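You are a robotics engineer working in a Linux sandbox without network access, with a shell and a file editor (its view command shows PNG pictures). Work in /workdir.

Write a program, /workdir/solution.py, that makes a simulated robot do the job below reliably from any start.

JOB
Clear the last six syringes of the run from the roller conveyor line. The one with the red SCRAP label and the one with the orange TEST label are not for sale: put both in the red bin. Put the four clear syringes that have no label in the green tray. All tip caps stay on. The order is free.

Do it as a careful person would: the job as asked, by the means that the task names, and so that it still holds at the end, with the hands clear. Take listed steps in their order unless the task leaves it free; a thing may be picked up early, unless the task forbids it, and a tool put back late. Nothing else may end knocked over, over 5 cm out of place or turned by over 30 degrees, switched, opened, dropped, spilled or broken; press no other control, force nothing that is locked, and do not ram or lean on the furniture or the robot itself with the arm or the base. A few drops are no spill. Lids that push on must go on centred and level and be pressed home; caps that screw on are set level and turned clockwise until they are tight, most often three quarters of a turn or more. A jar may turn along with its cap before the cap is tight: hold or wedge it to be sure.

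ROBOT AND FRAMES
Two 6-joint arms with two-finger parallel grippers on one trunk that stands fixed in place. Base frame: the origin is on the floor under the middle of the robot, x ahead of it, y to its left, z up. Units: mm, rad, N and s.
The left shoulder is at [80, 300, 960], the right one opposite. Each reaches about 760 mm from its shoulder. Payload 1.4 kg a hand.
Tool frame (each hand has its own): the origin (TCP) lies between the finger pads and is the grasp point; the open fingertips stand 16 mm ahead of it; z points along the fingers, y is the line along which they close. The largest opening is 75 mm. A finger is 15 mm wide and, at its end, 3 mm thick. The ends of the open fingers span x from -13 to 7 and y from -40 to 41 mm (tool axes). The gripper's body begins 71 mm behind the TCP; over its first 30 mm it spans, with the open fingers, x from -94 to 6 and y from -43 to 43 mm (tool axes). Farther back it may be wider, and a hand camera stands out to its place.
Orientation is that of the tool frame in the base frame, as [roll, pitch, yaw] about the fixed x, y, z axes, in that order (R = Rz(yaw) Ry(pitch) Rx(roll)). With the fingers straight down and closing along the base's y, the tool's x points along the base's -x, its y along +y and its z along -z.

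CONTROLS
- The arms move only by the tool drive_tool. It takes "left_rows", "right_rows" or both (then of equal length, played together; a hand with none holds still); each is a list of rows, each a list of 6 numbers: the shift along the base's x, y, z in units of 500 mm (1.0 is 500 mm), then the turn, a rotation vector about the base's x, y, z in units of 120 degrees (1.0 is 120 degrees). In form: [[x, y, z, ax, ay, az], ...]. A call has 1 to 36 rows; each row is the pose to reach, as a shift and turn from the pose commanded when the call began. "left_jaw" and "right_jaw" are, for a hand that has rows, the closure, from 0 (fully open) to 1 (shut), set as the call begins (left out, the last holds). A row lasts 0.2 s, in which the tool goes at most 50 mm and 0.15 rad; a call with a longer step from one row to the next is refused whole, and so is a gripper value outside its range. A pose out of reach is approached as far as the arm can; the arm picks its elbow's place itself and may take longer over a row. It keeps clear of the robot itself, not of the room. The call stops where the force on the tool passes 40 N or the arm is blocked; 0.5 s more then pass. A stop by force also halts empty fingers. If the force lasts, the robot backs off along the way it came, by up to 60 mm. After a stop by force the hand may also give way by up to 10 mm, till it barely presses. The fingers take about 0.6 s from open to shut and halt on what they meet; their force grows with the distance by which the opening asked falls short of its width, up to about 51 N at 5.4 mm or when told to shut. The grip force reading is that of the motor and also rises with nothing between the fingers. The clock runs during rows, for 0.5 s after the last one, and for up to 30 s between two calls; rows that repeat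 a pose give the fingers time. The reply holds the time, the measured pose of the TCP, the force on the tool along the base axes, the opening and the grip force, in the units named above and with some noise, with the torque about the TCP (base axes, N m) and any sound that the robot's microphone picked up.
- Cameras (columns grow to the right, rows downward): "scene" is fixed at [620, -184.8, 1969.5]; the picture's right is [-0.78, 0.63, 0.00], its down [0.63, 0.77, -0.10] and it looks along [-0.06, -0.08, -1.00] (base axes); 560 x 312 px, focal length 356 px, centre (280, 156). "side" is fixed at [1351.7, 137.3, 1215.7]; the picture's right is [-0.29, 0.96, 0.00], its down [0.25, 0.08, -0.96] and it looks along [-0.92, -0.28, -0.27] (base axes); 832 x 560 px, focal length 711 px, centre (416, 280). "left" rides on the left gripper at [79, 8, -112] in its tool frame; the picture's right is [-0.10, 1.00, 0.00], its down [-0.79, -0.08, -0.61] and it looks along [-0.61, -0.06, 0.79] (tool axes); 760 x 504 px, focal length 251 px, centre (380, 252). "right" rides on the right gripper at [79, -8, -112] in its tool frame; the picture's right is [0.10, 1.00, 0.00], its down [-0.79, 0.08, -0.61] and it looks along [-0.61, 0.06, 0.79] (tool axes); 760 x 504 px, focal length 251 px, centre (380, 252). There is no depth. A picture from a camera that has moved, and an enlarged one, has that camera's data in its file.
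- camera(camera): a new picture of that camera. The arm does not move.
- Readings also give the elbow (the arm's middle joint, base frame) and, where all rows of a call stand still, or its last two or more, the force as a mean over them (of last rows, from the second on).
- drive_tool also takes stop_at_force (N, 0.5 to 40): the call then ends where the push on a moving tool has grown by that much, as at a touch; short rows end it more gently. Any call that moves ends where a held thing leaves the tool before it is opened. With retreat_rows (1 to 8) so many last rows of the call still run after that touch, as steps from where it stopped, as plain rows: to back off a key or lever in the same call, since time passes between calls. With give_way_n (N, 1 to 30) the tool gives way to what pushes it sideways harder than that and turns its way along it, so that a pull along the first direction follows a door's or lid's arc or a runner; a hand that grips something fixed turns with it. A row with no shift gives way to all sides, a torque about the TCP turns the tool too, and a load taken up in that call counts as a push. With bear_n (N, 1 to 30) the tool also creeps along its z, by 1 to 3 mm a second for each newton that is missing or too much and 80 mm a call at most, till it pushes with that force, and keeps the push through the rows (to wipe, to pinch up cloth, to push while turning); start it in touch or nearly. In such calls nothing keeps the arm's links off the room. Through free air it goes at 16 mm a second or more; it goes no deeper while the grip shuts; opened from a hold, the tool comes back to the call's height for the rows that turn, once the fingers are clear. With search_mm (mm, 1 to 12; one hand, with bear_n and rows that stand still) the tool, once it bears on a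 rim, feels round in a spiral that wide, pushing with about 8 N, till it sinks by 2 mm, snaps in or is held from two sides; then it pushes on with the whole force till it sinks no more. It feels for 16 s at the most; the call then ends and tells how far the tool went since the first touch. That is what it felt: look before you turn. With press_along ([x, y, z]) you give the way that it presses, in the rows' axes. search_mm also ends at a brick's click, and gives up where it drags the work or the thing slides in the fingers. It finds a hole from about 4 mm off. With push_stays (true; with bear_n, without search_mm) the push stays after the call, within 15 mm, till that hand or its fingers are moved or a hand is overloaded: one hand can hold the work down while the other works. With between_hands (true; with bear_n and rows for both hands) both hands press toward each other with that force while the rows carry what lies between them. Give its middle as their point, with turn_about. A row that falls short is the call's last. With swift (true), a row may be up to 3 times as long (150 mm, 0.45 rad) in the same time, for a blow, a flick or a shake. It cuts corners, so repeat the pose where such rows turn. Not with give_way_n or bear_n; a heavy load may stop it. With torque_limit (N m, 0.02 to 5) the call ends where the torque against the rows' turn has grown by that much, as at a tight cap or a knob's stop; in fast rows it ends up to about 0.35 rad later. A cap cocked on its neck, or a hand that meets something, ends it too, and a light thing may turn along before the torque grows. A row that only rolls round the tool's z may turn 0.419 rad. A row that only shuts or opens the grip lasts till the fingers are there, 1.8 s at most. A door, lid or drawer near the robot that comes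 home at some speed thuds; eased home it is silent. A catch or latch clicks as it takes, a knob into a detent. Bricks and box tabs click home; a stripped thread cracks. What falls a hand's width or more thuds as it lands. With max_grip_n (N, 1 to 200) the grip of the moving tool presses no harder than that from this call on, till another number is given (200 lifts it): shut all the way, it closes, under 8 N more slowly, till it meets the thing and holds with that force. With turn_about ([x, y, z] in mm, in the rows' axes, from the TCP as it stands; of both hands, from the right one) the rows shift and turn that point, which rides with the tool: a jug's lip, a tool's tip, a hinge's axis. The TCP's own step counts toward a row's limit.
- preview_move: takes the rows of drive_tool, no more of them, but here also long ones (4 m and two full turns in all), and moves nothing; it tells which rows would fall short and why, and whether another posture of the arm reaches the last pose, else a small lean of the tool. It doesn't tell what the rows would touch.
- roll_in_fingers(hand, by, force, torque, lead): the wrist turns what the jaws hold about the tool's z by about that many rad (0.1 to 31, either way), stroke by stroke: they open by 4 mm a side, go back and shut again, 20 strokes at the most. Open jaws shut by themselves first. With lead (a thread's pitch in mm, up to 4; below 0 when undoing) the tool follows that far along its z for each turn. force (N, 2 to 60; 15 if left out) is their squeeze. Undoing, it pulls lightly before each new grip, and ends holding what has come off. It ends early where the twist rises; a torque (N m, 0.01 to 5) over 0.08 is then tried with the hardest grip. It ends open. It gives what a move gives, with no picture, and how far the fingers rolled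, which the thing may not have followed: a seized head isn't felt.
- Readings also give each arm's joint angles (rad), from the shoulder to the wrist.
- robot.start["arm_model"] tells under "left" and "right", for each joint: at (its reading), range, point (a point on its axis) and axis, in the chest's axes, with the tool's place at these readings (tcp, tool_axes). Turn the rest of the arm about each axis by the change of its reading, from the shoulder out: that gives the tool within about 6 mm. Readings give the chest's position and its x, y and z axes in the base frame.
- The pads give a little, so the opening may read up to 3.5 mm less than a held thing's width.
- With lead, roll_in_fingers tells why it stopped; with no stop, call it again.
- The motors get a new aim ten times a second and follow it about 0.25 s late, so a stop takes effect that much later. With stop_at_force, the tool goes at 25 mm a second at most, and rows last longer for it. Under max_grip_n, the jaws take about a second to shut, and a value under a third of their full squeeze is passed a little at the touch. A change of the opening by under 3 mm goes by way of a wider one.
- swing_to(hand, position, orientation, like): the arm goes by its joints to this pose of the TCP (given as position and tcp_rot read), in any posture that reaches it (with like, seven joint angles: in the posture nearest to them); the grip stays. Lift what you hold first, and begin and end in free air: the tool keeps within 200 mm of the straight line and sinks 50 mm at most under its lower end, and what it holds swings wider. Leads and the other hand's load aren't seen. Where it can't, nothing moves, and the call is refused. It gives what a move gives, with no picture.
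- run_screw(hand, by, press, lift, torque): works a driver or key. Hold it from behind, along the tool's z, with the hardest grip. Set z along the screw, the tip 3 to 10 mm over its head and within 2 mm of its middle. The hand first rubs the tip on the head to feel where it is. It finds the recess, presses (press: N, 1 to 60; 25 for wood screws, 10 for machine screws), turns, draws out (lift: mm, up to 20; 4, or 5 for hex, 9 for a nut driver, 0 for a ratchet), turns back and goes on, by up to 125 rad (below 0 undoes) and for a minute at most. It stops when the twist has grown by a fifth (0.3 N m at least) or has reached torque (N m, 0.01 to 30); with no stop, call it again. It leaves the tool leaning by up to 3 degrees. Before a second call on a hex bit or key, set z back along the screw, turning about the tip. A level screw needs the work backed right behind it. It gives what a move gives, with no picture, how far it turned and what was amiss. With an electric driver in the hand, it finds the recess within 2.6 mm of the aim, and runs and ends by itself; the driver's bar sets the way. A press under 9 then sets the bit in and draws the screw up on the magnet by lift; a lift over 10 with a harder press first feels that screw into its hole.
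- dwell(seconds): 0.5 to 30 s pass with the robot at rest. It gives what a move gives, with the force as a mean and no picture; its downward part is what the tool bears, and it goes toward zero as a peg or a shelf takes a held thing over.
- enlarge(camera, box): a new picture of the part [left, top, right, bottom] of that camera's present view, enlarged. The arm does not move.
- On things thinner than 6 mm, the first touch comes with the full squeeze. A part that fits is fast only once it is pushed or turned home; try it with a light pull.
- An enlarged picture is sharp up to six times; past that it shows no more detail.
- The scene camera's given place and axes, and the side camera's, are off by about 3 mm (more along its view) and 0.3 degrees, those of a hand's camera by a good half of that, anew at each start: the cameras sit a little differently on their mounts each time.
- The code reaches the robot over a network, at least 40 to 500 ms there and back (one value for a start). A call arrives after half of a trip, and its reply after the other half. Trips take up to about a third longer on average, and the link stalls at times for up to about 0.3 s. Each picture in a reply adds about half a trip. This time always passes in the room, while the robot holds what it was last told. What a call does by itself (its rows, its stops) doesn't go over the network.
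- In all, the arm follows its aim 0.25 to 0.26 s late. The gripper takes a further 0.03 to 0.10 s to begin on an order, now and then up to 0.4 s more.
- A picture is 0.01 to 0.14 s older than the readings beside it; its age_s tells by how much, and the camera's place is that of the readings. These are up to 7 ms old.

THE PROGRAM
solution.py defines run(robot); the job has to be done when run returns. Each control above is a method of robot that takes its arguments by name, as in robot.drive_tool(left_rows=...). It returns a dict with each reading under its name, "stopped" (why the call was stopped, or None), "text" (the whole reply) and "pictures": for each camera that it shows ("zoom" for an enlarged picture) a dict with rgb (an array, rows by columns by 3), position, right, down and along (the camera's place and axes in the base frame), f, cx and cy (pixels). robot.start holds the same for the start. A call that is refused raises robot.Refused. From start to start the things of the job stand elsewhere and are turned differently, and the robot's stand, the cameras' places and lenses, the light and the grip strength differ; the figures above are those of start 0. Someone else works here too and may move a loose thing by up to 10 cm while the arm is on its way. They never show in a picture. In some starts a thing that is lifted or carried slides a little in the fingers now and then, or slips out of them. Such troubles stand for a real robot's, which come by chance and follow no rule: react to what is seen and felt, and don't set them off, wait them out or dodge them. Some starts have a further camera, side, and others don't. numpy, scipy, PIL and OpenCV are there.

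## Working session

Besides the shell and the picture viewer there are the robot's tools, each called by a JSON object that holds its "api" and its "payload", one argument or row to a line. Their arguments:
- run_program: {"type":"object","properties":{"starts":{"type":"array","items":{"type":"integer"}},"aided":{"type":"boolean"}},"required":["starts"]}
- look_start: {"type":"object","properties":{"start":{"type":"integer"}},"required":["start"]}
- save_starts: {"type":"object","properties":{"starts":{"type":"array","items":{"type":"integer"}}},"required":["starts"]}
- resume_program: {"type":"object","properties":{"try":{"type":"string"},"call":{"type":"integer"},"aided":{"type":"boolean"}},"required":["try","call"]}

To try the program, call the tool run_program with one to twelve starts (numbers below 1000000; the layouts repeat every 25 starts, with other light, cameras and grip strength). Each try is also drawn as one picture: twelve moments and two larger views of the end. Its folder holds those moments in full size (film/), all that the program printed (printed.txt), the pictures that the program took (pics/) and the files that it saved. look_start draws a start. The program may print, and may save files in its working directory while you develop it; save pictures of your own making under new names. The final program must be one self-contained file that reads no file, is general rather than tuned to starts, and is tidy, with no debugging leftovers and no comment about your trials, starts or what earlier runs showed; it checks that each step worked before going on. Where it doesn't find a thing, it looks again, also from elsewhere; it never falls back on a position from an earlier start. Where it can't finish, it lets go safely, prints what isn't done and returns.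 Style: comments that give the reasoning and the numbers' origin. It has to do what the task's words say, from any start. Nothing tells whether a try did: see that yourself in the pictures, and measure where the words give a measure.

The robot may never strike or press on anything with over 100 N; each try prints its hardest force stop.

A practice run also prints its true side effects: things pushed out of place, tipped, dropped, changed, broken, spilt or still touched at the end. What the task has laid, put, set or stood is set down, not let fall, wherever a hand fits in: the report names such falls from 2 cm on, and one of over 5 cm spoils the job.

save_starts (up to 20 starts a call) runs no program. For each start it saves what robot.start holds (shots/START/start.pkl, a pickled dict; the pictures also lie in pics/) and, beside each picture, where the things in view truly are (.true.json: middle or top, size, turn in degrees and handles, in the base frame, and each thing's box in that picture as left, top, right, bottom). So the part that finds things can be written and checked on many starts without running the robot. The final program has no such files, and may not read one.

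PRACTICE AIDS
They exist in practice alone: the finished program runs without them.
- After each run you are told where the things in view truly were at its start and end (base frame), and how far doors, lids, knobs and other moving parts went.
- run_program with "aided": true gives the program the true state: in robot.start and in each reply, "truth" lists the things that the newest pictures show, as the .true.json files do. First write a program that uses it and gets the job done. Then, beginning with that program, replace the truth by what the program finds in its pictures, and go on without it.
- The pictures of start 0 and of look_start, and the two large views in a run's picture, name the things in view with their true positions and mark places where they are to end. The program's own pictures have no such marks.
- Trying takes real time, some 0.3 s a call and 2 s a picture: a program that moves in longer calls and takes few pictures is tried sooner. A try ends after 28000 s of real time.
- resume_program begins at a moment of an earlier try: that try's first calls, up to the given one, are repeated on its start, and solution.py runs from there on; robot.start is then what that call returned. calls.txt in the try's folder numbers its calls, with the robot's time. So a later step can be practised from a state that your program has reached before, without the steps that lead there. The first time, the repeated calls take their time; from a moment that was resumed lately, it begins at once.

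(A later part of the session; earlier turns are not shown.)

```bash
cd /workdir && sed -n 1,330p solution.py
```

```text
"""Clear the roller conveyor: labelled syringes into the red bin, plain ones into the green tray.

The right arm does all the work, one syringe at a time:
1. With the arm folded away, the scene camera finds the conveyor, both boxes and all six syringes.
   This comes before every syringe and after the last, so it also checks the step before and shows
   whatever has been moved or dropped since.
2. Grasp and release are chosen together, from the arm's reach and the hand's clearance.
3. The arm's readings are off by more than the fingers have room. So at the rollers, and again at
   the box, the hand's real pose is found by fitting their outlines to the hand camera's picture.
4. The syringe is measured in the fingers, lowered as far as the hand fits into the box, and let go.
After anything unexpected the hand backs off and the cell is looked at anew.

Units are mm, rad and N, in the robot's base frame unless another is named.
"""
import itertools
from contextlib import suppress
from dataclasses import dataclass

import cv2
import numpy as np
from scipy.linalg import eigh
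from scipy.spatial.transform import Rotation

DEG = np.pi / 180
UP = np.array([0.0, 0.0, 1.0])

# Sizes of the cell's fixed parts and of the goods (mm), measured in enlarged pictures.
TABLE_Z = 860.0
ROLLER_Z, ROLLER_R, ROLLER_HALF, PITCH = 879.0, 10.5, 47.5, 31.75
VALLEY_Z = 890.3        # axis of a barrel that rests on two rollers
BARREL_R, FLANGE_R, HALF_LENGTH = 9.0, 13.5, 75.0
LABEL = (-38.0, 14.0)   # the coloured stretch of a label, from the syringe's middle
BALANCE = -12.0         # its centre of mass, about the middle of barrel and flange
LYING = 11.0            # a syringe on a flat floor: its middle above that floor
WALL = 2.5              # walls and floors of tray and bin
TRAY_SIZE, BIN_SIZE = (176.0, 142.0, 20.0), (185.0, 125.0, 75.0)
LANE, RIB_HALF, RIB_TOP = 34.0, 50.0, 16.0              # three ribs part the tray into four lanes
GAP_HALF, RAIL_TOP = 55.0, 885.0                        # the rails on both sides of the rollers
RAIL_HALF, LINE_HALF, LINE_TOP = 78.0, 118.0, 890.0     # the covers outside these

PLAIN, LABELLED = 4, 2  # how many syringes of each kind the job names
COUNT = PLAIN + LABELLED
FARTHEST = 800.0        # mm from the arm's foot to a syringe's middle: its reach, with a margin
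GRIP_FORCE = 30.0       # N: firm on a light syringe, yet well short of the full squeeze of 51 N
SLACK = 20.0            # mm of reach to keep in hand, for the arm's sag and for corrections
TRAVEL_GAP = 20.0       # mm between the travelling hand and anything else: twice the arm's sag


# ---------------------------------------------------------------- poses

def pose(R, p):
    """4 x 4 poses from rotations and places; like most helpers here it takes batches."""
    R, p = np.asarray(R, float), np.asarray(p, float)
    T = np.zeros(np.broadcast_shapes(R.shape[:-2], p.shape[:-1]) + (4, 4))
    T[..., :3, :3], T[..., :3, 3], T[..., 3, 3] = R, p, 1.0
    return T


def turn(vector):
    """Rotation matrices from rotation vectors."""
    vector = np.asarray(vector, float)
    return Rotation.from_rotvec(vector.reshape(-1, 3)).as_matrix().reshape(vector.shape + (3,))


def about(axis, angle):
    return turn(np.multiply.outer(angle, np.eye(3)[axis]))


def turn_of(R):
    return Rotation.from_matrix(R).as_rotvec()


def level(x, y, z, heading):
    return pose(about(2, heading), np.stack(np.broadcast_arrays(x, y, z), -1))


def heading_of(T):
    return np.arctan2(T[..., 1, 0], T[..., 0, 0])


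def shifted(T, shift):
    return pose(T[..., :3, :3], T[..., :3, 3] + shift)


def carry(T, points):
    """Points given in the frame T, in T's parent frame."""
    return points @ np.swapaxes(T[..., :3, :3], -1, -2) + T[..., None, :3, 3]


def place_in(T, point):
    """A point of the parent frame, in the frame T."""
    return (point - T[:3, 3]) @ T[:3, :3]


def unit(v):
    return v / np.linalg.norm(v, axis=-1, keepdims=True)


def wrap(angle):
    return (angle + np.pi) % (2 * np.pi) - np.pi


def ramp(value, zero, one):
    return np.clip((value - zero) / (one - zero), 0, 1)


def grid(*axes):
    """Every combination of the given values, one flat array per axis."""
    return [a.ravel() for a in np.meshgrid(*axes, indexing="ij")]


def polyline(corners, spacing):
    corners = np.asarray(corners, float)
    parts = [np.linspace(a, b, int(np.ceil(np.linalg.norm(b - a) / spacing)) or 1, endpoint=False)
             for a, b in zip(corners, corners[1:])]
    return np.concatenate(parts + [corners[-1:]])


def tool_turn(heading, pitch, roll):
    """Fingers down with the tool's x (the camera's side) at this heading; then rolled about that
    level line and pitched about the closing line. A negative pitch lowers the camera."""
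    return about(2, heading) @ about(0, np.pi + np.asarray(roll)) @ about(1, pitch)


# ---------------------------------------------------------------- reach and clearance

class Reach:
    """Closed-form kinematics of the right arm, from the robot's own arm model.

    The first joint swings an upright plane, the next three pitch within it, and the last two
    axes cross in the wrist point, which is fixed in the tool frame."""

    def __init__(self, start):
        model = start["arm_model"]["right"]
        real = [i for i, axis in enumerate(model["axis"]) if np.any(axis)]
        at, self.limits, point, axis = (np.array(model[key], float)[real]
                                        for key in ("at", "range", "point", "axis"))
        chest = pose(np.array(start["chest axes"]).T, start["chest position"])
        point, axis = carry(chest, point), unit(axis) @ chest[:3, :3].T
        tool = chest @ pose(np.array(model["tool_axes"]).T, model["tcp"])
        wrist = point[5] + axis[5] * ((point[4] - point[5]) @ axis[5])
        self.wrist = place_in(tool, wrist)
        self.foot = point[0]
        outward = np.cross(axis[1], UP)
        chain = np.array([point[1], point[2], point[3], wrist]) - self.foot
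        chain = chain @ outward + 1j * chain[:, 2]      # the arm's plane as complex numbers
        self.shoulder, self.links = chain[0], np.abs(np.diff(chain))
        self.point, self.axis, self.at, self.home = point, axis, at, tool
        self.zero = np.zeros(6)
        self.zero = at - self.joints(tool)[0]

    def moves(self, q):
        """How each link has moved from the start at these joint angles."""
        turns = turn(self.axis * (q - self.at)[:, None])
        steps = pose(turns, self.point - np.einsum("nij,nj->ni", turns, self.point))
        return list(itertools.accumulate(steps, np.matmul))

    def tool(self, q):
        return self.moves(q)[-1] @ self.home

    def solids(self, T):
        """The arm with its tool at T, as convex solids: each link, and last the hand. A radius of
        55 mm covers the links as pictures show them."""
        places = [carry(move, point[None]) for move, point in zip(self.moves(self.joints(T)[0]), self.point)]
        places.append(carry(T, np.array([[-40.0, 0.0, -90.0]])))
        ball = 55 * unit(np.transpose(grid(*[[-1, -0.4, 0.4, 1]] * 3)))
        return [np.concatenate([a + ball, b + ball]) for a, b in zip(places, places[1:])] + [carry(T, hand_points(75))]

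    def joints(self, T):
        """Joint angles (elbow up) for tool poses, and the stretch left in the arm (mm)."""
        x, z = T[..., :3, 0], T[..., :3, 2]
        wrist = T[..., :3, :3] @ self.wrist + T[..., :3, 3] - self.foot
        outward = unit(wrist * [1, 1, 0])
        across = np.cross(UP, outward)
        last = unit(np.sum(z * outward, -1)[..., None] * outward + z[..., 2:] * UP)
        hand = np.sum(last * outward, -1) + 1j * last[..., 2]
        upper, lower, short = self.links
        span = np.sum(wrist * outward, -1) + 1j * wrist[..., 2] - short * hand - self.shoulder
        bend = np.arccos(np.clip((abs(span) ** 2 - upper ** 2 - lower ** 2) / (2 * upper * lower), -1, 1))
        rise = np.angle(span) + np.arctan2(lower * np.sin(bend), upper + lower * np.cos(bend))
        fifth = np.cross(across, last)
        q = np.stack([np.arctan2(outward[..., 1], outward[..., 0]), -rise, bend,
                      rise - bend - np.angle(hand), -np.arcsin(np.clip(np.sum(z * across, -1), -1, 1)),
                      np.arctan2(np.sum(np.cross(fifth, x) * z, -1), np.sum(fifth * x, -1))], -1)
        middle = self.limits.mean(1)
        return wrap(q + self.zero - middle) + middle, upper + lower - abs(span)

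    def slack(self, T, joints=slice(None)):
        """How far poses are from the edge of the workspace, in mm. A joint's spare angle counts
        by a lever of 150 mm, about the distance from the wrist to the fingertips."""
        q, stretch = self.joints(T)
        spare = np.minimum(q - self.limits[:, 0], self.limits[:, 1] - q)[..., joints].min(-1)
        return np.minimum(stretch, 150 * spare)

    def bearing(self, p):
        """Heading from places back to the arm's foot: there the last joint is in mid-range."""
        return np.arctan2(self.foot[1] - p[..., 1], self.foot[0] - p[..., 0])

    def leaned(self, T, slack):
        """The poses, each leaned outward about its TCP just enough to have that much slack."""
        axis = np.cross(UP, unit((self.foot - T[:, :3, 3]) * [1, 1, 0]))
        leans = np.arange(0, 60, 0.25) * DEG
        tries = pose(turn(axis[:, None] * leans[:, None]) @ T[:, None, :3, :3], T[:, None, :3, 3])
        # A lean that gains less than 0.3 mm a degree is not worth making.
        worth = np.minimum(self.slack(tries, [3]), slack) - 0.3 * leans / DEG
        return tries[np.arange(len(T)), worth.argmax(1)]


# A finger's outline in the tool frame, measured in pictures: for some heights z, its edge on
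# the camera's side, its sloping back edge, and its thickness.
FINGER_Z = np.array([-55.0, -44.0, -31.0, -12.0, 16.0])
FINGER_FRONT = np.array([12.0, 11.0, 10.0, 8.4, 6.0])
FINGER_BACK = np.array([-92.0, -67.0, -47.0, -29.0, -6.0])
FINGER_THICK = np.array([19.0, 15.5, 11.0, 5.5, 2.5])
TIP = np.array([0.0, 0.0, 16.0])


def hand_points(opening):
    """Points on the fingers, the gripper's body, the camera and its rod, in the tool frame. The
    sizes are the robot's given ones, with the wrist and the camera's housing from pictures."""
    points = []
    for z in (16, 13, 10, 6, 2, -3, -9, -16, -24, -33, -44, -55):
        front, back, thick = (np.interp(z, FINGER_Z, v) for v in (FINGER_FRONT, FINGER_BACK, FINGER_THICK))
        for side in (-1, 1):
            y = side * (opening / 2 + thick)
            points.append(polyline([[back, y, z], [front, y, z]], 6 if z > 0 else 16))
    for back, front, y, z in ((-94, 8, 45, -66), (-94, 8, 45, -84), (-94, 8, 45, -101),
                              (-77, -11, 35, -125), (-77, -11, 35, -165)):
        points.append(polyline([[front, -y, z], [front, y, z], [back, y, z], [back, -y, z], [front, -y, z]], 18))
    points.append(polyline([[-14, -5, -109], [72, -8, -109]], 11))
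    points.append(np.array([(x, y, z) for y in (-19, -8, 3)
                            for x, z in ((71, -120), (89, -106), (102, -123), (84, -137))]))
    return np.concatenate(points)


def block(T, x, y, half_x, half_y, top):
    """An upright obstacle, placed in the frame T: middle, heading, half sizes and top height."""
    return [*carry(T, np.array([[x, y, 0.0]]))[0, :2], heading_of(T), half_x, half_y, top]


def box_block(T, size):
    return block(T, 0, 0, size[0] / 2, size[1] / 2, TABLE_Z + size[2])


def box_blocks(T, size):
    x, y, top = size[0] / 2, size[1] / 2, TABLE_Z + size[2]
    return ([block(T, 0, 0, x, y, TABLE_Z + WALL)]
            + [block(T, s * (x - WALL / 2), 0, WALL / 2, y, top) for s in (-1, 1)]
            + [block(T, 0, s * (y - WALL / 2), x, WALL / 2, top) for s in (-1, 1)])


def ground_under(points, margin, blocks):
    """For each point, the highest top of the table and of the blocks within `margin` of it."""
    points = points.astype(np.float32)
    ground = np.full(points.shape[:-1], TABLE_Z, np.float32)
    flat = points[..., :2].reshape(-1, 2)
    low, high = flat.min(0, initial=1e6), flat.max(0, initial=-1e6)
    for x, y, heading, half_x, half_y, top in np.float32(blocks):
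        if np.any(np.maximum(low - (x, y), (x, y) - high) > half_x + half_y + 2 * np.max(margin)):
            continue
        dx, dy, c, s = points[..., 0] - x, points[..., 1] - y, np.cos(heading), np.sin(heading)
        over = (abs(c * dx + s * dy) < half_x + margin) & (abs(c * dy - s * dx) < half_y + margin)
        ground[over] = np.maximum(ground[over], top)
    return ground


def lift_needed(points, margin, blocks):
    """How far each set of points must rise to stay `margin` clear of all blocks and the table.
    Blocks reach down to the floor, so a pose that is clear can also be left straight upward."""
    return (ground_under(points, margin, blocks) + margin - points[..., 2]).max(-1)


# ---------------------------------------------------------------- pictures

LIGHT, BLUE, GREEN, RED = range(4)      # the channels of View.features
ANY = 4                                 # stands for a change of either sign in any of them


class View:
    """A picture with its camera."""

    def __init__(self, picture):
        axes = np.column_stack([picture[key] for key in ("right", "down", "along")])
        self.camera = pose(Rotation.from_matrix(axes).as_matrix(), picture["position"])
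        self.f = picture["f"]
        self.centre = np.array([picture["cx"], picture["cy"]]) - 0.5    # arrays index pixel middles
        self.rgb = picture["rgb"]
        self.size = np.array(self.rgb.shape[1::-1])
        self.hidden = np.zeros(self.rgb.shape[:2], bool)    # where the ground is known to be covered
        # Logarithms turn contrasts into differences that do not depend on the exposure; the
        # offset keeps the grain of black parts small. Barrels and both labels are light in the
        # red channel, where the rollers are dark.
        r, g, b = cv2.split(np.log(cv2.GaussianBlur(np.float32(self.rgb), (0, 0), 0.7) + 25))
        self.features = cv2.merge([r, b, np.minimum(g - r, g - b), r - np.maximum(g, b)])

    @property
    def eye(self):
        return self.camera[:3, 3]

    def depth(self, points):
        return (points - self.eye) @ self.camera[:3, 2]

    def pixels(self, points):
        local = (points - self.eye) @ self.camera[:3, :3]
        return self.centre + self.f * local[..., :2] / np.maximum(local[..., 2:], 1.0)

    def shows(self, points, border=0):
        px = self.pixels(points)
        return (self.depth(points) > 15) & np.all((px >= border) & (px <= self.size - 1 - border), -1)


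def sample(image, px):
    px = np.float32(px)
    return cv2.remap(image, px[..., 0], px[..., 1], cv2.INTER_LINEAR, borderMode=cv2.BORDER_REPLICATE)


@dataclass
class Edges:
    """Points at which a model expects an edge, with the edge's normal in the picture. A step has
    `gain` x `channel` higher on the inner side; a ridge is a thin light line of that half width.
    Gains are about one over the edge's usual contrast, so that all kinds of edge count alike."""
    points: np.ndarray
    normals: np.ndarray
    channel: np.ndarray
    gain: np.ndarray
    ridge: np.ndarray

    @staticmethod
    def along(view, corners, spacing, channel, gain, ridge=0.0):
        """Edges along a line that runs clockwise round its thing in the picture, `spacing` px apart."""
```

```bash
cd /workdir && cat runs/041_start439/printed.txt; ls runs/041_start439/pics | tr '\n' ' '; cat t_pics.py
```

```text
Backing off, since the red bin does not look as expected.
Done: 4 of 4 syringes seen in the green tray.
Done: 2 of 2 syringes seen in the red bin.
000_left.json 000_left.png 000_right.json 000_right.png 000_scene.json 000_scene.png 000_side.json 000_side.png 002_scene.json 002_scene.png 003_zoom.json 003_zoom.png 004_zoom.json 004_zoom.png 005_zoom.json 005_zoom.png 006_zoom.json 006_zoom.png 007_zoom.json 007_zoom.png 008_zoom.json 008_zoom.png 009_zoom.json 009_zoom.png 010_zoom.json 010_zoom.png 011_zoom.json 011_zoom.png 014_right.json 014_right.png 017_right.json 017_right.png 023_right.json 023_right.png 028_right.json 028_right.png 031_right.json 031_right.png 047_scene.json 047_scene.png 048_zoom.json 048_zoom.png 049_zoom.json 049_zoom.png 050_zoom.json 050_zoom.png 051_zoom.json 051_zoom.png 052_zoom.json 052_zoom.png 053_zoom.json 053_zoom.png 054_zoom.json 054_zoom.png 055_zoom.json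 055_zoom.png 058_right.json 058_right.png 061_right.json 061_right.png 067_right.json 067_right.png 071_right.json 071_right.png 075_right.json 075_right.png 085_scene.json 085_scene.png 086_zoom.json 086_zoom.png 087_zoom.json 087_zoom.png 088_zoom.json 088_zoom.png 089_zoom.json 089_zoom.png 090_zoom.json 090_zoom.png 091_zoom.json 091_zoom.png 092_zoom.json 092_zoom.png 093_zoom.json 093_zoom.png 096_right.json 096_right.png 099_right.json 099_right.png 105_right.json 105_right.png 109_right.json 109_right.png 113_right.json 113_right.png 123_scene.json 123_scene.png 124_zoom.json 124_zoom.png 125_zoom.json 125_zoom.png 126_zoom.json 126_zoom.png 127_zoom.json 127_zoom.png 128_zoom.json 128_zoom.png 129_zoom.json 129_zoom.png 130_zoom.json 130_zoom.png 131_zoom.json 131_zoom.png 134_right.json 134_right.png 137_right.json 137_right.png 143_right.json 143_right.png 147_right.json 147_right.png 150_right.json 150_right.png 159_scene.json 159_scene.png 160_zoom.json 160_zoom.png 161_zoom.json 161_zoom.png 162_zoom.json 162_zoom.png 163_zoom.json 163_zoom.png 164_zoom.json 164_zoom.png 165_zoom.json 165_zoom.png 166_zoom.json 166_zoom.png 167_zoom.json 167_zoom.png 169_right.json 169_right.png 173_right.json 173_right.png 178_right.json 178_right.png 182_right.json 182_right.png 185_right.json 185_right.png 195_scene.json 195_scene.png 196_zoom.json 196_zoom.png 197_zoom.json 197_zoom.png 198_zoom.json 198_zoom.png 199_zoom.json 199_zoom.png 200_zoom.json 200_zoom.png 201_zoom.json 201_zoom.png 202_zoom.json 202_zoom.png 203_zoom.json 203_zoom.png 206_right.json 206_right.png 209_right.json 209_right.png 214_right.json 214_right.png 218_right.json 218_right.png 220_right.json 220_right.png 224_scene.json 224_scene.png 225_zoom.json 225_zoom.png 226_zoom.json 226_zoom.png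 227_zoom.json 227_zoom.png 228_zoom.json 228_zoom.png 229_zoom.json 229_zoom.png 230_zoom.json 230_zoom.png 231_zoom.json 231_zoom.png 232_zoom.json 232_zoom.png 235_right.json 235_right.png 238_right.json 238_right.png 251_scene.json 251_scene.png 252_zoom.json 252_zoom.png 253_zoom.json 253_zoom.png 254_zoom.json 254_zoom.png 255_zoom.json 255_zoom.png 256_zoom.json 256_zoom.png 257_zoom.json 257_zoom.png 258_zoom.json 258_zoom.png 259_zoom.json 259_zoom.png "replay the surveys of a final-build try from its saved pictures: t_pics.py run:start"
import sys,json,glob,os
import dv
from dv import *
np.set_printoptions(suppress=True,linewidth=160)
def P(f):
    j=json.load(open(f[:-4]+'.json')); j['rgb']=cv2.imread(f)[...,::-1].copy(); return j
def views(r,s):
    fs=sorted(glob.glob('runs/%03d_start%s/pics/*.png'%(int(r),s)))
    for i,f in enumerate(fs):
        if not f.endswith('scene.png') or '/000_' in f: continue
        Z=[]
        for g in fs[i+1:]:
            if not g.endswith('zoom.png'): break
            Z.append(P(g))
        pic=P(f); v=View(pic); pts=[]
        for z in Z:
            px=(np.array(z['rgb'].shape[1::-1])/2-[z['cx'],z['cy']])/z['f']; pts.append(v.eye+v.camera[:3,:3]@np.append(px,1)*1000)
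        it=iter(Z); R=type('R',(),{'enlarge':staticmethod(lambda **k:{'pictures':{'zoom':next(it)}})})
        yield os.path.basename(f),sharpened(R,pic,np.array(pts))
if __name__=='__main__':
  for a in sys.argv[1:]:
    line=None; foot=np.array([60,-300,919.]); ims=[]
    for name,v in views(*a.split(':')):
        c=Cell(line); c.boxes={b:find_box(v,b) for b in (TRAY,BIN)}
        if any(T is None for T in c.boxes.values()): print(name,'no box'); continue
        if line is None: line=c.line=find_line(v,(c.boxes[TRAY][:3,3]+foot)/2)
        S=find_syringes(v,c,None,foot); print(name,len(S),sum(map(c.is_done,S)))
        for y in S:
            if c.box_round(y.pose[:3,3]) is TRAY:
                L=np.linalg.inv(c.boxes[TRAY])@y.pose
                if not c.is_done(y) or abs(L[2,0])>.08: print('    ',c.is_done(y),L[:3,3].round(1),np.degrees([heading_of(L),np.arcsin(L[2,0])]).round(1))
        im=v.rgb.copy()
        for y in S:
            e=outlines(v,[(syringe_solids(y.pose),LIGHT,1)],3)
            for p in v.pixels(e.points): cv2.circle(im,tuple(np.int32(p.round())),0,(255,255,0) if c.is_done(y) else (255,0,255),-1)
        for p in v.pixels(box_edges(v,c.boxes[TRAY],TRAY,4).points): cv2.circle(im,tuple(np.int32(p.round())),0,(0,0,255),-1)
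        x,y=np.int32(v.pixels(c.boxes[TRAY][:3,3])); ims.append(cv2.resize(im[y-130:y+130,x-130:x+130],None,fx=1.7,fy=1.7))
    sheet(ims[-6:],3,'a')
```

View /workdir/runs/041_start439/film.png

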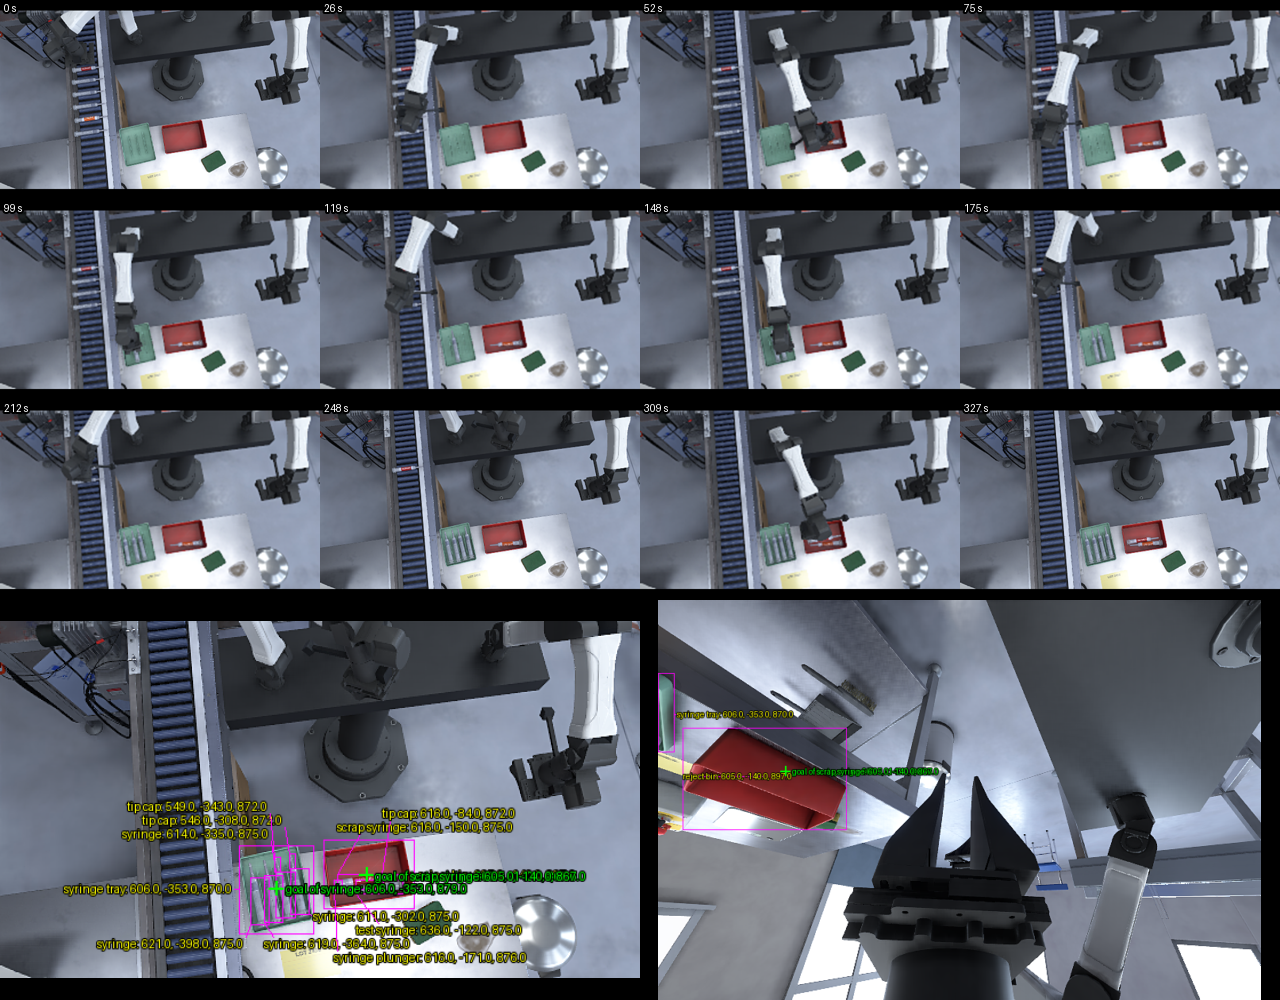

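```bash
cd /workdir && sed -n 330,760p solution.py
```

```text
        """Edges along a line that runs clockwise round its thing in the picture, `spacing` px apart."""
        fine = polyline(corners, 0.5)
        steps = np.diff(view.pixels(fine), axis=0)
        length = np.linalg.norm(steps, axis=1) * view.shows(fine[1:], 3)
        marks = np.flatnonzero(np.diff(np.cumsum(length) // spacing, prepend=0))
        normals = steps[marks] @ [[0, -1], [1, 0]] / length[marks, None]
        same = np.ones(len(marks))
        return Edges(fine[marks], normals, np.full(len(marks), channel), gain * same,
                     ridge * view.f / view.depth(fine[marks]))

    @staticmethod
    def joined(parts):
        return Edges(*(np.concatenate(v) for v in zip(*(vars(part).values() for part in parts))))

    def only(self, chosen):
        return Edges(*(v[chosen] for v in vars(self).values()))


def silhouette(view, points):
    """The closed, clockwise line of those points of a convex solid that bound it in the picture."""
    points = points[view.depth(points) > 15]
    if len(points) < 3:
        return points[:0]
    order = cv2.convexHull(np.float32(view.pixels(points)), returnPoints=False).ravel()
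    return points[np.append(order, order[0])]


def painted(view, things):
    """A picture of which thing (1, 2, ...; each a list of convex solids) covers each pixel."""
    image = np.zeros(view.size[::-1], np.uint8)
    for number, solids in enumerate(things, 1):
        for solid in solids:
            line = silhouette(view, solid)
            if len(line):
                cv2.fillConvexPoly(image, np.int32(np.round(view.pixels(line) * 4)), number, shift=2)
    return image


def look_up(image, px):
    px = np.clip(np.round(px).astype(int), 0, np.array(image.shape[1::-1]) - 1)
    return image[px[..., 1], px[..., 0]]


def covered(view, solids):
    """The pixels that these solids may cover, with a border of 3 px."""
    return cv2.dilate(painted(view, [solids]), np.ones((7, 7))) > 0


def uncovered(view, solids):
    """A filter that drops the edges which these solids may cover."""
    hidden = covered(view, solids)
    return lambda edges: edges and edges.only(~look_up(hidden, view.pixels(edges.points)))


def outlines(view, things, spacing=6):
    """The visible outlines of things, each given as (convex solids, channel, gain)."""
    things = sorted(things, key=lambda thing: -np.linalg.norm(thing[0][0].mean(0) - view.eye))
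    owner = painted(view, [thing[0] for thing in things])
    parts = []
    for number, (solids, channel, gain) in enumerate(things, 1):
        for solid in solids:
            line = silhouette(view, solid)
            if len(line):
                edges = Edges.along(view, line, spacing, channel, gain)
                px, out = view.pixels(edges.points), 2.5 * edges.normals
                parts.append(edges.only((look_up(owner, px - out) == number) & (look_up(owner, px + out) < number)))
    return Edges.joined(parts) if parts else None


def revolved(T, profile):
    """A convex solid of revolution about T's x axis, from (x, radius) pairs."""
    angles = np.arange(24) * 15 * DEG
    return carry(T, np.array([(x, r * np.cos(a), r * np.sin(a)) for x, r in profile for a in angles]))


# Profiles from enlarged pictures, with x toward the cap: the barrel with its shoulder, the tip cap,
# and the flange with the plunger's disc.
SYRINGE_PARTS = (((-66, BARREL_R), (30, BARREL_R), (34.5, 7.5), (37.5, 4.5)),
                 ((37.5, 4.2), (72, 3.1), (HALF_LENGTH, 1.8)),
                 ((-HALF_LENGTH, 12), (-68, FLANGE_R), (-65.5, FLANGE_R)))


def syringe_solids(T):
    return [revolved(T, part) for part in SYRINGE_PARTS]


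def rollers(line, first, last):
    """These rollers, as things for `outlines`: blue, with black gaps between them."""
    profile = ((-ROLLER_HALF, 9), (1.5 - ROLLER_HALF, ROLLER_R), (ROLLER_HALF - 1.5, ROLLER_R), (ROLLER_HALF, 9))
    return [([revolved(line @ level(0, k * PITCH, 0, 0), profile)], BLUE, 4.0) for k in range(first, last + 1)]


def hand_solids(T, opening):
    """Both fingers in convex slices, and the gripper's body. In pictures the gap between the
    fingers is 1.6 mm wider than the opening reads."""
    solids = [np.array(list(itertools.product((-94, 12), (-46, 46), (-58, -100))), float)]
    for side, i in itertools.product((-1, 1), range(len(FINGER_Z) - 1)):
        solids.append(np.array([(x[k], side * (opening / 2 + 0.8 + out * FINGER_THICK[k]), FINGER_Z[k])
                                for k in (i, i + 1) for x in (FINGER_FRONT, FINGER_BACK) for out in (0, 1)]))
    return [carry(T, solid) for solid in solids]


def rounded(size, inset, z):
    """A closed line `inset` mm inside a box's outer wall; the corners have a radius of 8 mm."""
    angles = np.linspace(0, np.pi / 2, 5)
    arcs = [np.c_[sx * (size[0] / 2 - 8) + (8 - inset) * np.cos(angles + k * np.pi / 2),
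                  sy * (size[1] / 2 - 8) + (8 - inset) * np.sin(angles + k * np.pi / 2), np.full(5, z)]
            for k, (sx, sy) in enumerate(((1, 1), (-1, 1), (-1, -1), (1, -1)))]
    return np.concatenate(arcs + [arcs[0][:1]])


def box_solid(T, box):
    return carry(T, np.concatenate([polyline(rounded(box.size, 0, z), 12) for z in (0, box.size[2] - 0.5)]))


def box_edges(view, T, box, spacing=6):
    """A box's outline against the table, and the light tops of its rim and of the tray's ribs.
    The outline's foot is left out, since the steel table mirrors the wall there."""
    line = silhouette(view, box_solid(T, box))
    if not len(line):
        return None
    outline = Edges.along(view, line, spacing / 2, box.channel, 1.4 / box.tint)
    parts = [outline.only(place_in(T, outline.points)[:, 2] > 0.3 * box.size[2])]
    ridges = [rounded(box.size, WALL / 2, box.size[2])]
    if box is TRAY:
        ridges += [np.array([[-RIB_HALF, y, RIB_TOP], [RIB_HALF, y, RIB_TOP]]) for y in (-LANE, 0, LANE)]
    ridges = Edges.joined([Edges.along(view, carry(T, ridge), spacing, LIGHT, 6.0, WALL / 2) for ridge in ridges])
    # Where the rim borders on the table, glare may make it the darker of the two.
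    inside = cv2.distanceTransform(painted(view, [[line]]), cv2.DIST_L2, 3)
    return Edges.joined(parts + [ridges.only(look_up(inside, view.pixels(ridges.points)) > ridges.ridge + 3)])


def past_bin(edges, eye, T):
    """Those edges, in or outside the bin at T, whose lines of sight miss its walls by 2 mm."""
    points, eye = place_in(T, edges.points), place_in(T, eye)
    part = np.clip((BIN_SIZE[2] + 2 - points[:, 2]) / np.maximum(eye[2] - points[:, 2], 1), 0, 1)
    below_rim = np.linspace(points, points + part[:, None] * (eye - points), 20, axis=1)
    outside = (abs(below_rim[..., :2]) - np.array(BIN_SIZE[:2]) / 2).max(-1)
    return edges.only((part == 0) | (outside.min(1) > 2) | (outside.max(1) < -WALL - 2))


def responses(view, edges, reach):
    """How much the picture looks like each edge, 0 to 1, at offsets of -reach to reach px along
    its normal. Values saturate, so that a glint counts no more than a plain clear edge."""
    pad = 8
    offsets = np.arange(-reach - pad, reach + pad + 1)
    px = view.pixels(edges.points)[:, None] + offsets[:, None] * edges.normals[:, None]
    sideways = edges.normals[:, None] @ [[0, 1], [-1, 0]]
    profile = sum(sample(view.features, px + k * sideways) for k in (-1.5, 0, 1.5)) / 3
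    if np.any((edges.channel == GREEN) & (edges.gain > 0)):
        # Red is much less green than grey is, so the bin's outline would pass for the tray's.
        # Nothing counts as less green than the table, which lies one tint below the tray.
        green = profile[..., GREEN]
        np.maximum(green, min(np.percentile(green, 90) - TRAY.tint, -0.03), out=green)
    rows, at = np.arange(len(px))[:, None], np.arange(pad, len(offsets) - pad)
    width = np.clip(np.round(edges.ridge + 1.5).astype(int), 2, pad)[:, None]
    inner, outer = profile[rows, at - width], profile[rows, at + width]
    ridge = profile[rows, at] - (inner + outer) / 2 - abs(inner - outer) / 3
    change = np.where(edges.ridge[:, None, None] > 0, ridge, profile[rows, at - 1] - profile[rows, at + 1])
    # The tray's green is pale, so it counts four times.
    change = np.dstack([change, np.linalg.norm(change * [1, 1, 4, 1], axis=-1)])[rows[:, 0], :, edges.channel]
    return np.tanh(np.maximum(change * edges.gain[:, None], 0))


@dataclass
class Fit:
    move: np.ndarray    # takes the model from where it was expected to where the picture shows it
    support: float      # the share of the model's edges that are then found in place
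    weakest: float      # the same share, among the edges that pin down the least certain motion
    doubt: float        # by how many mm the pivot's place is still uncertain


def twists(shifts=(), turns=()):
    """The ways in which a model may be off, as one standard deviation each: shifts in mm and
    rotation vectors in rad."""
    return np.array([[*v, 0, 0, 0] for v in shifts] + [[0, 0, 0, *v] for v in turns], float)


def coarse_step(response, slope, random):
    """The motion that puts the most edges on strong responses, by a random search that narrows
    as the responses are blurred less. Of two equally good motions, the smaller one wins."""
    rows, reach, count = np.arange(len(slope)), response.shape[1] // 2, slope.shape[1]
    tries = random.normal(size=(3000, count))
    for blur in reach / np.array([7, 10, 14, 20, 28]):
        soft = cv2.GaussianBlur(np.pad(response, ((0, 0), (1, 1))), (int(3 * blur) * 2 + 3, 1), blur)
        soft -= soft.mean(1, keepdims=True)
        soft[:, [0, -1]] = 0
        score = soft[rows, np.clip(np.round(tries @ slope.T).astype(int) + reach + 1, 0, 2 * reach + 2)].mean(1)
        best = tries[np.argsort(-score * np.exp(-np.sum(tries ** 2, 1) / 80))[:30]]
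        jitter = np.linalg.cholesky(np.linalg.inv(slope.T @ slope / len(rows) + blur ** 2 * np.eye(count)))
        scattered = np.repeat(best, 40, 0) + 0.5 * blur * random.normal(size=(1200, count)) @ jitter.T
        tries = np.concatenate([best, scattered])
    return tries[0]


def fine_step(response, slope, amounts, step):
    """Robust least squares from `step` on, held toward zero amounts; also which edges are in place."""
    rows, reach = np.arange(len(slope)), response.shape[1] // 2
    offsets = np.arange(-reach, reach + 1)
    for window in (3.0, 2.0, 1.5, 1.5):
        weight = response ** 3 * np.exp(-0.5 * ((offsets - (slope @ step)[:, None]) / window) ** 2)
        peak = np.clip(weight.argmax(1), 2, 2 * reach - 2)
        near = peak[:, None] + np.arange(-2, 3)
        local = np.take_along_axis(response, near, 1) ** 3 + 1e-9
        found = np.sum(local * offsets[near], 1) / local.sum(1)
        # Neighbouring edges share their errors, so each counts as if it were 2 px uncertain.
        trust = response[rows, peak] * np.exp(-0.5 * ((found - slope @ step) / window) ** 2) / 2.0 ** 2
        step = np.linalg.solve(slope.T @ (trust[:, None] * slope) + np.eye(len(step)),
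                               slope.T @ (trust * found) - amounts)
    # In place: with a quarter of its usual contrast or more, and within the picture's blur.
    return step, (response[rows, peak] > 0.25) & (abs(found - slope @ step) < 1.5)


def fit_edges(view, edges_at, freedom, pivot, restarts=0):
    """Move a model until its edges lie on those of the picture.

    edges_at(move) gives the edges of the moved model, and `freedom` the twists (about `pivot`)
    that are allowed. A coarse search over the whole freedom comes first, so that the least squares
    do not settle on a neighbouring roller or rib. A poor fit is begun anew from other poses."""
    random, ones = np.random.default_rng(0), np.eye(len(freedom))

    def motion(amounts):
        twist = amounts @ freedom
        R = turn(twist[3:])
        return pose(R, pivot + twist[:3] - R @ pivot)

    def fit_from(amounts):
        for is_first in (True, False, False):
            edges = edges_at(motion(amounts))
            if edges is None or len(edges.points) < 20:
                return Fit(np.eye(4), 0.0, 0.0, np.inf)
            # By how many pixels each edge moves along its normal, for each twist.
            moved = np.array([view.pixels(carry(motion(0.01 * one), edges.points)) for one in ones])
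            slope = np.sum((moved - view.pixels(edges.points)) * edges.normals, -1).T / 0.01
            # The search covers 2.5 standard deviations for all but the most mobile edges.
            reach = int(np.clip(2.5 * np.percentile(np.linalg.norm(slope, axis=1), 92) + 6, 8, 60))
            response = responses(view, edges, reach if is_first else 8)
            step = coarse_step(response, slope, random) if is_first else np.zeros(len(ones))
            step, in_place = fine_step(response, slope, amounts, step)
            amounts = amounts + step
        # An edge that is missed by the picture's border may lie just outside it.
        counted = in_place | view.shows(edges.points, 25)
        # A box that has slid lengthwise still matches along its sides; only its ends tell.
        known, knowable = (part.T @ part / 2.0 ** 2 + ones for part in (slope[in_place], slope[counted]))
        doubt = np.sqrt(np.linalg.norm(freedom[:, :3].T @ np.linalg.inv(known) @ freedom[:, :3], 2))
        weakest = eigh(known, knowable, eigvals_only=True).min()
        return Fit(motion(amounts), in_place.sum() / max(counted.sum(), 20), weakest, doubt)

    best = fit_from(np.zeros(len(ones)))
    for spread in np.linspace(1, 3, restarts):
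        if best.support > 0.85 and best.weakest > 0.3:
            break
        best = max(best, fit_from(random.normal(0, spread, len(ones))), key=lambda fit: fit.support + fit.weakest / 4)
    return best


# ---------------------------------------------------------------- what is known of the cell

@dataclass(frozen=True)
class Box:
    name: str
    size: tuple
    channel: int
    tint: float     # how far its colour channel lies above that of the grey table, read off pictures


TRAY = Box("green tray", TRAY_SIZE, GREEN, 0.14)
BIN = Box("red bin", BIN_SIZE, RED, 0.6)
LINE = Box("conveyor", (2 * LINE_HALF, np.inf, LINE_TOP - TABLE_Z), BLUE, 0.25)


def radius_at(x):
    """A syringe's radius, x mm from its middle toward the cap."""
    return np.select([x < -HALF_LENGTH, x < -65, x < 35, x < HALF_LENGTH], [0, FLANGE_R, BARREL_R, 4], 0)


@dataclass(eq=False)
class Syringe:
    pose: np.ndarray    # at mid-length, x toward the cap
    labelled: bool

    @property
    def box(self):
        return BIN if self.labelled else TRAY

    def coincides(self, other):
        """Whether most of this barrel lies where the other syringe is."""
        barrel = place_in(other.pose, carry(self.pose, np.outer(np.linspace(-65, 35, 11), [1, 0, 0])))
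        return np.mean((abs(barrel[:, 0]) < HALF_LENGTH) & (abs(barrel[:, 1]) < 1.5 * BARREL_R)) > 0.5

    def blocks(self):
        """The round flange as a wide and a tall block, the barrel as two in a row, and the cap."""
        z, slope = self.pose[2, 3], self.pose[2, 0]
        parts = ((-70, 5, FLANGE_R, 6), (-70, 5, BARREL_R, FLANGE_R),
                 (-39, 26, BARREL_R, BARREL_R), (12, 26, BARREL_R, BARREL_R), (56, 19, 4, 4))
        return [block(self.pose, x, 0, half, wide, z + slope * x + abs(slope) * half + tall)
                for x, half, wide, tall in parts]


class Cell:
    """The conveyor's frame (x along a roller toward the table, y along the line), the poses of the
    boxes, and the syringes."""

    def __init__(self, line=None, blocked=()):
        self.line, self.boxes, self.syringes = line, {}, []
        self.blocked = list(blocked)    # places where something unseen stopped a syringe on its way down

    @property
    def complete(self):
        return self.line is not None and len(self.boxes) == 2

    def blocks(self, without=None):
        """All obstacles; as long as the cell is unknown, the bin's height everywhere."""
        if not self.complete:
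            return [block(np.eye(4), 0, 0, 2000, 2000, TABLE_Z + BIN_SIZE[2])]
        # The rollers' crowns are left out: the fingertips are meant to touch them.
        found = [block(self.line, side * (LINE_HALF + inner) / 2, 0, (LINE_HALF - inner) / 2, 900, top)
                 for side in (-1, 1) for inner, top in ((GAP_HALF, RAIL_TOP), (RAIL_HALF, LINE_TOP))]
        found.append(block(self.line, 0, 0, LINE_HALF, 900, ROLLER_Z - 4))
        return found + self.box_parts() + [part for s in self.syringes if s is not without for part in s.blocks()]

    def box_parts(self):
        ribs = [block(self.boxes[TRAY], 0, y, RIB_HALF, WALL / 2, TABLE_Z + RIB_TOP) for y in (-LANE, 0, LANE)]
        return ribs + [wall for box, T in self.boxes.items() for wall in box_blocks(T, box.size)]

    def beyond(self, box, points):
        """How far points lie outside a box's walls, seen from above; negative inside."""
        return (abs(place_in(self.boxes[box], points)[..., :2]) - np.array(box.size[:2]) / 2).max(-1)

    def box_round(self, point):
        return next((box for box in self.boxes if self.beyond(box, point) < 0), None)

    def over_line(self, points):
        return abs(place_in(self.line, points)[..., 0]) < LINE_HALF

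    def within_bounds(self, points):
        """Where a syringe can have got to: the conveyor, and the table for its length round the boxes."""
        return self.over_line(points) | (np.minimum(self.beyond(TRAY, points), self.beyond(BIN, points)) < 160)

    def in_valley(self, T):
        return bool(self.over_line(T[:3, 3])) and abs(T[2, 3] - VALLEY_Z) < 0.01

    def crowd(self, spots, radius):
        """How many syringes or blocked places lie within that radius of each spot."""
        places = [s.pose[:3, 3] for s in self.syringes] + self.blocked
        return sum(np.linalg.norm(spots[:, :2, 3] - place[:2], axis=1) < radius for place in places)

    def landmark_by(self, syringe):
        place = syringe.pose[:3, 3]
        return LINE if self.over_line(place) else min(self.boxes, key=lambda box: self.beyond(box, place))

    def is_done(self, syringe):
        ends = carry(syringe.pose, np.outer([-HALF_LENGTH, HALF_LENGTH], [1, 0, 0]))
        # An end that rests on the rim, or a barrel across the tray's ribs, lies 5 mm or more over the rim.
        return self.beyond(syringe.box, ends).max() < 3 and ends[:, 2].max() < TABLE_Z + syringe.box.size[2] + 4

    def resting(self, T, eye):
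        """The pose of a syringe that is seen from `eye` as if it were at T, on what lies under it."""
        along = np.arange(-68.0, 69.0, 2.0)
        rays = carry(T, np.outer(along, [1, 0, 0])) - eye
        local = np.linalg.inv(self.line) @ shifted(T, (T[:3, 3] - eye) * (VALLEY_Z - T[2, 3]) / (T[2, 3] - eye[2]))
        is_parallel = abs(local[1, 0]) < np.sin(8 * DEG)
        # Only with its cap over the rail does a syringe sink fully between two rollers.
        if is_parallel and local[0, 0] > 0 and -30 < local[0, 3] < 18:
            return self.line @ level(local[0, 3], (np.floor(local[1, 3] / PITCH) + 0.5) * PITCH, VALLEY_Z - ROLLER_Z, 0)
        supports = self.box_parts() + [
            block(self.line, 0, 0, ROLLER_HALF, 900, VALLEY_Z - BARREL_R if is_parallel else ROLLER_Z + ROLLER_R),
            block(self.line, (LINE_HALF + GAP_HALF) / 2, 0, (LINE_HALF - GAP_HALF) / 2, 900, RAIL_TOP - 2)]
        heights, slopes = TABLE_Z + LYING, np.linspace(-0.6, 0.6, 121)
        for _ in range(4):
            axis = eye + rays * ((heights - eye[2]) / rays[:, 2])[:, None]
            # It takes the slope that lets its centre of mass sink lowest.
            rise = np.outer(slopes, along - BALANCE)
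            sunk = (ground_under(axis, 0, supports) + radius_at(along) - rise).max(1)
            heights = sunk.min() + rise[sunk.argmin()]
        return pose(about(2, heading_of(T)) @ about(1, -np.arctan(slopes[sunk.argmin()])), axis.mean(0))

    def above_covers(self, edges, eye):
        """Those edges on the conveyor that its side covers do not hide from the eye."""
        points, eye = place_in(self.line, edges.points), place_in(self.line, eye)
        part = np.clip((GAP_HALF - np.sign(eye[0]) * points[:, 0]) / np.maximum(abs(eye[0] - points[:, 0]), 1), 0, 1)
        return edges.only(points[:, 2] + part * (eye[2] - points[:, 2]) > LINE_TOP - ROLLER_Z)

    def contrast(self, T):
        """The channel and gain by which a syringe at T stands out from its ground."""
        box = self.box_round(T[:3, 3])
        if box:
            return box.channel, -1.2 / box.tint
        return (LIGHT, 4.0) if self.in_valley(T) else (ANY, 3.0)

    def fit_syringe(self, view, T, mm, visible=lambda edges: edges):
        """Fit the outline of a syringe that is expected within some `mm` of T. In a valley it can
        only slide along the rollers; elsewhere it may also be turned and tilted."""
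        if self.in_valley(T):
            freedom = twists([mm * T[:3, 0], min(0.2 * mm, 1.5) * T[:3, 1]])
        else:
            freedom = twists([mm * T[:3, 0], 0.6 * mm * T[:3, 1], 0.3 * mm * UP],
                             [0.6 * mm * DEG * UP, 0.4 * mm * DEG * T[:3, 1]])
        channel, gain = self.contrast(T)

        def edges_at(move):
            edges = outlines(view, [(syringe_solids(move @ T), channel, gain)], 3)
            if edges and not self.in_valley(T):
                # With less than a third of the outline in view, any straight edge would pass for it.
                seen = past_bin(edges, view.eye, self.boxes[BIN])
                edges = seen if 3 * len(seen.points) > len(edges.points) else None
            if edges and channel == RED:
                # A label does not show against the red bin.
                edges = edges.only(np.digitize(place_in(move @ T, edges.points)[:, 0], LABEL) != 1)
            return visible(edges)

        return fit_edges(view, edges_at, freedom, T[:3, 3])

    def search_syringe(self, view, T, eye, shifts, visible=lambda edges: edges):
        """The support and pose of the best fit from several starts: shifted along the syringe, whose
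        straight sides match anywhere, and either way round. A pose in a valley is the likeliest."""
        best = 0, 0, T
        for shift in shifts:
            for flip in (0, np.pi):
                start = self.resting(T @ level(shift, 0, 0, flip), eye)
                fit = self.fit_syringe(view, start, 7, visible)
                merit = fit.support + fit.weakest / 4 + 0.1 * self.in_valley(start)
                if merit > best[0]:
                    best = merit, fit.support, fit.move @ start
            if best[0] > 1.05:      # nearly the whole outline, ends included: no other start beats that
                break
        return best[1:]


# ---------------------------------------------------------------- finding things from above
```

```bash
cd /workdir && sed -n 195,262p runs/041_start439/calls.txt | cut -c1-150
```

```text
195 290.4 s drive_tool
196 292.1 s drive_tool
197 292.2 s camera
198 292.4 s enlarge
199 292.6 s enlarge
200 292.7 s enlarge
201 292.9 s enlarge
202 293.1 s enlarge
203 293.3 s enlarge
204 293.5 s enlarge
205 293.7 s enlarge
206 298.4 s drive_tool
207 303.0 s drive_tool
208 303.1 s camera
209 304.4 s drive_tool
210 305.6 s drive_tool
211 305.9 s camera
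212 307.3 s drive_tool
213 308.6 s drive_tool
214 309.8 s drive_tool
215 311.0 s drive_tool
216 312.5 s drive_tool
217 313.5 s drive_tool
218 315.3 s drive_tool
219 317.0 s drive_tool
220 319.0 s drive_tool
221 325.1 s drive_tool
222 325.2 s camera
223 325.4 s enlarge
224 325.6 s enlarge
225 325.8 s enlarge
226 326.0 s enlarge
227 326.4 s enlarge
228 326.6 s enlarge
229 326.8 s enlarge
230 327.1 s enlarge
```

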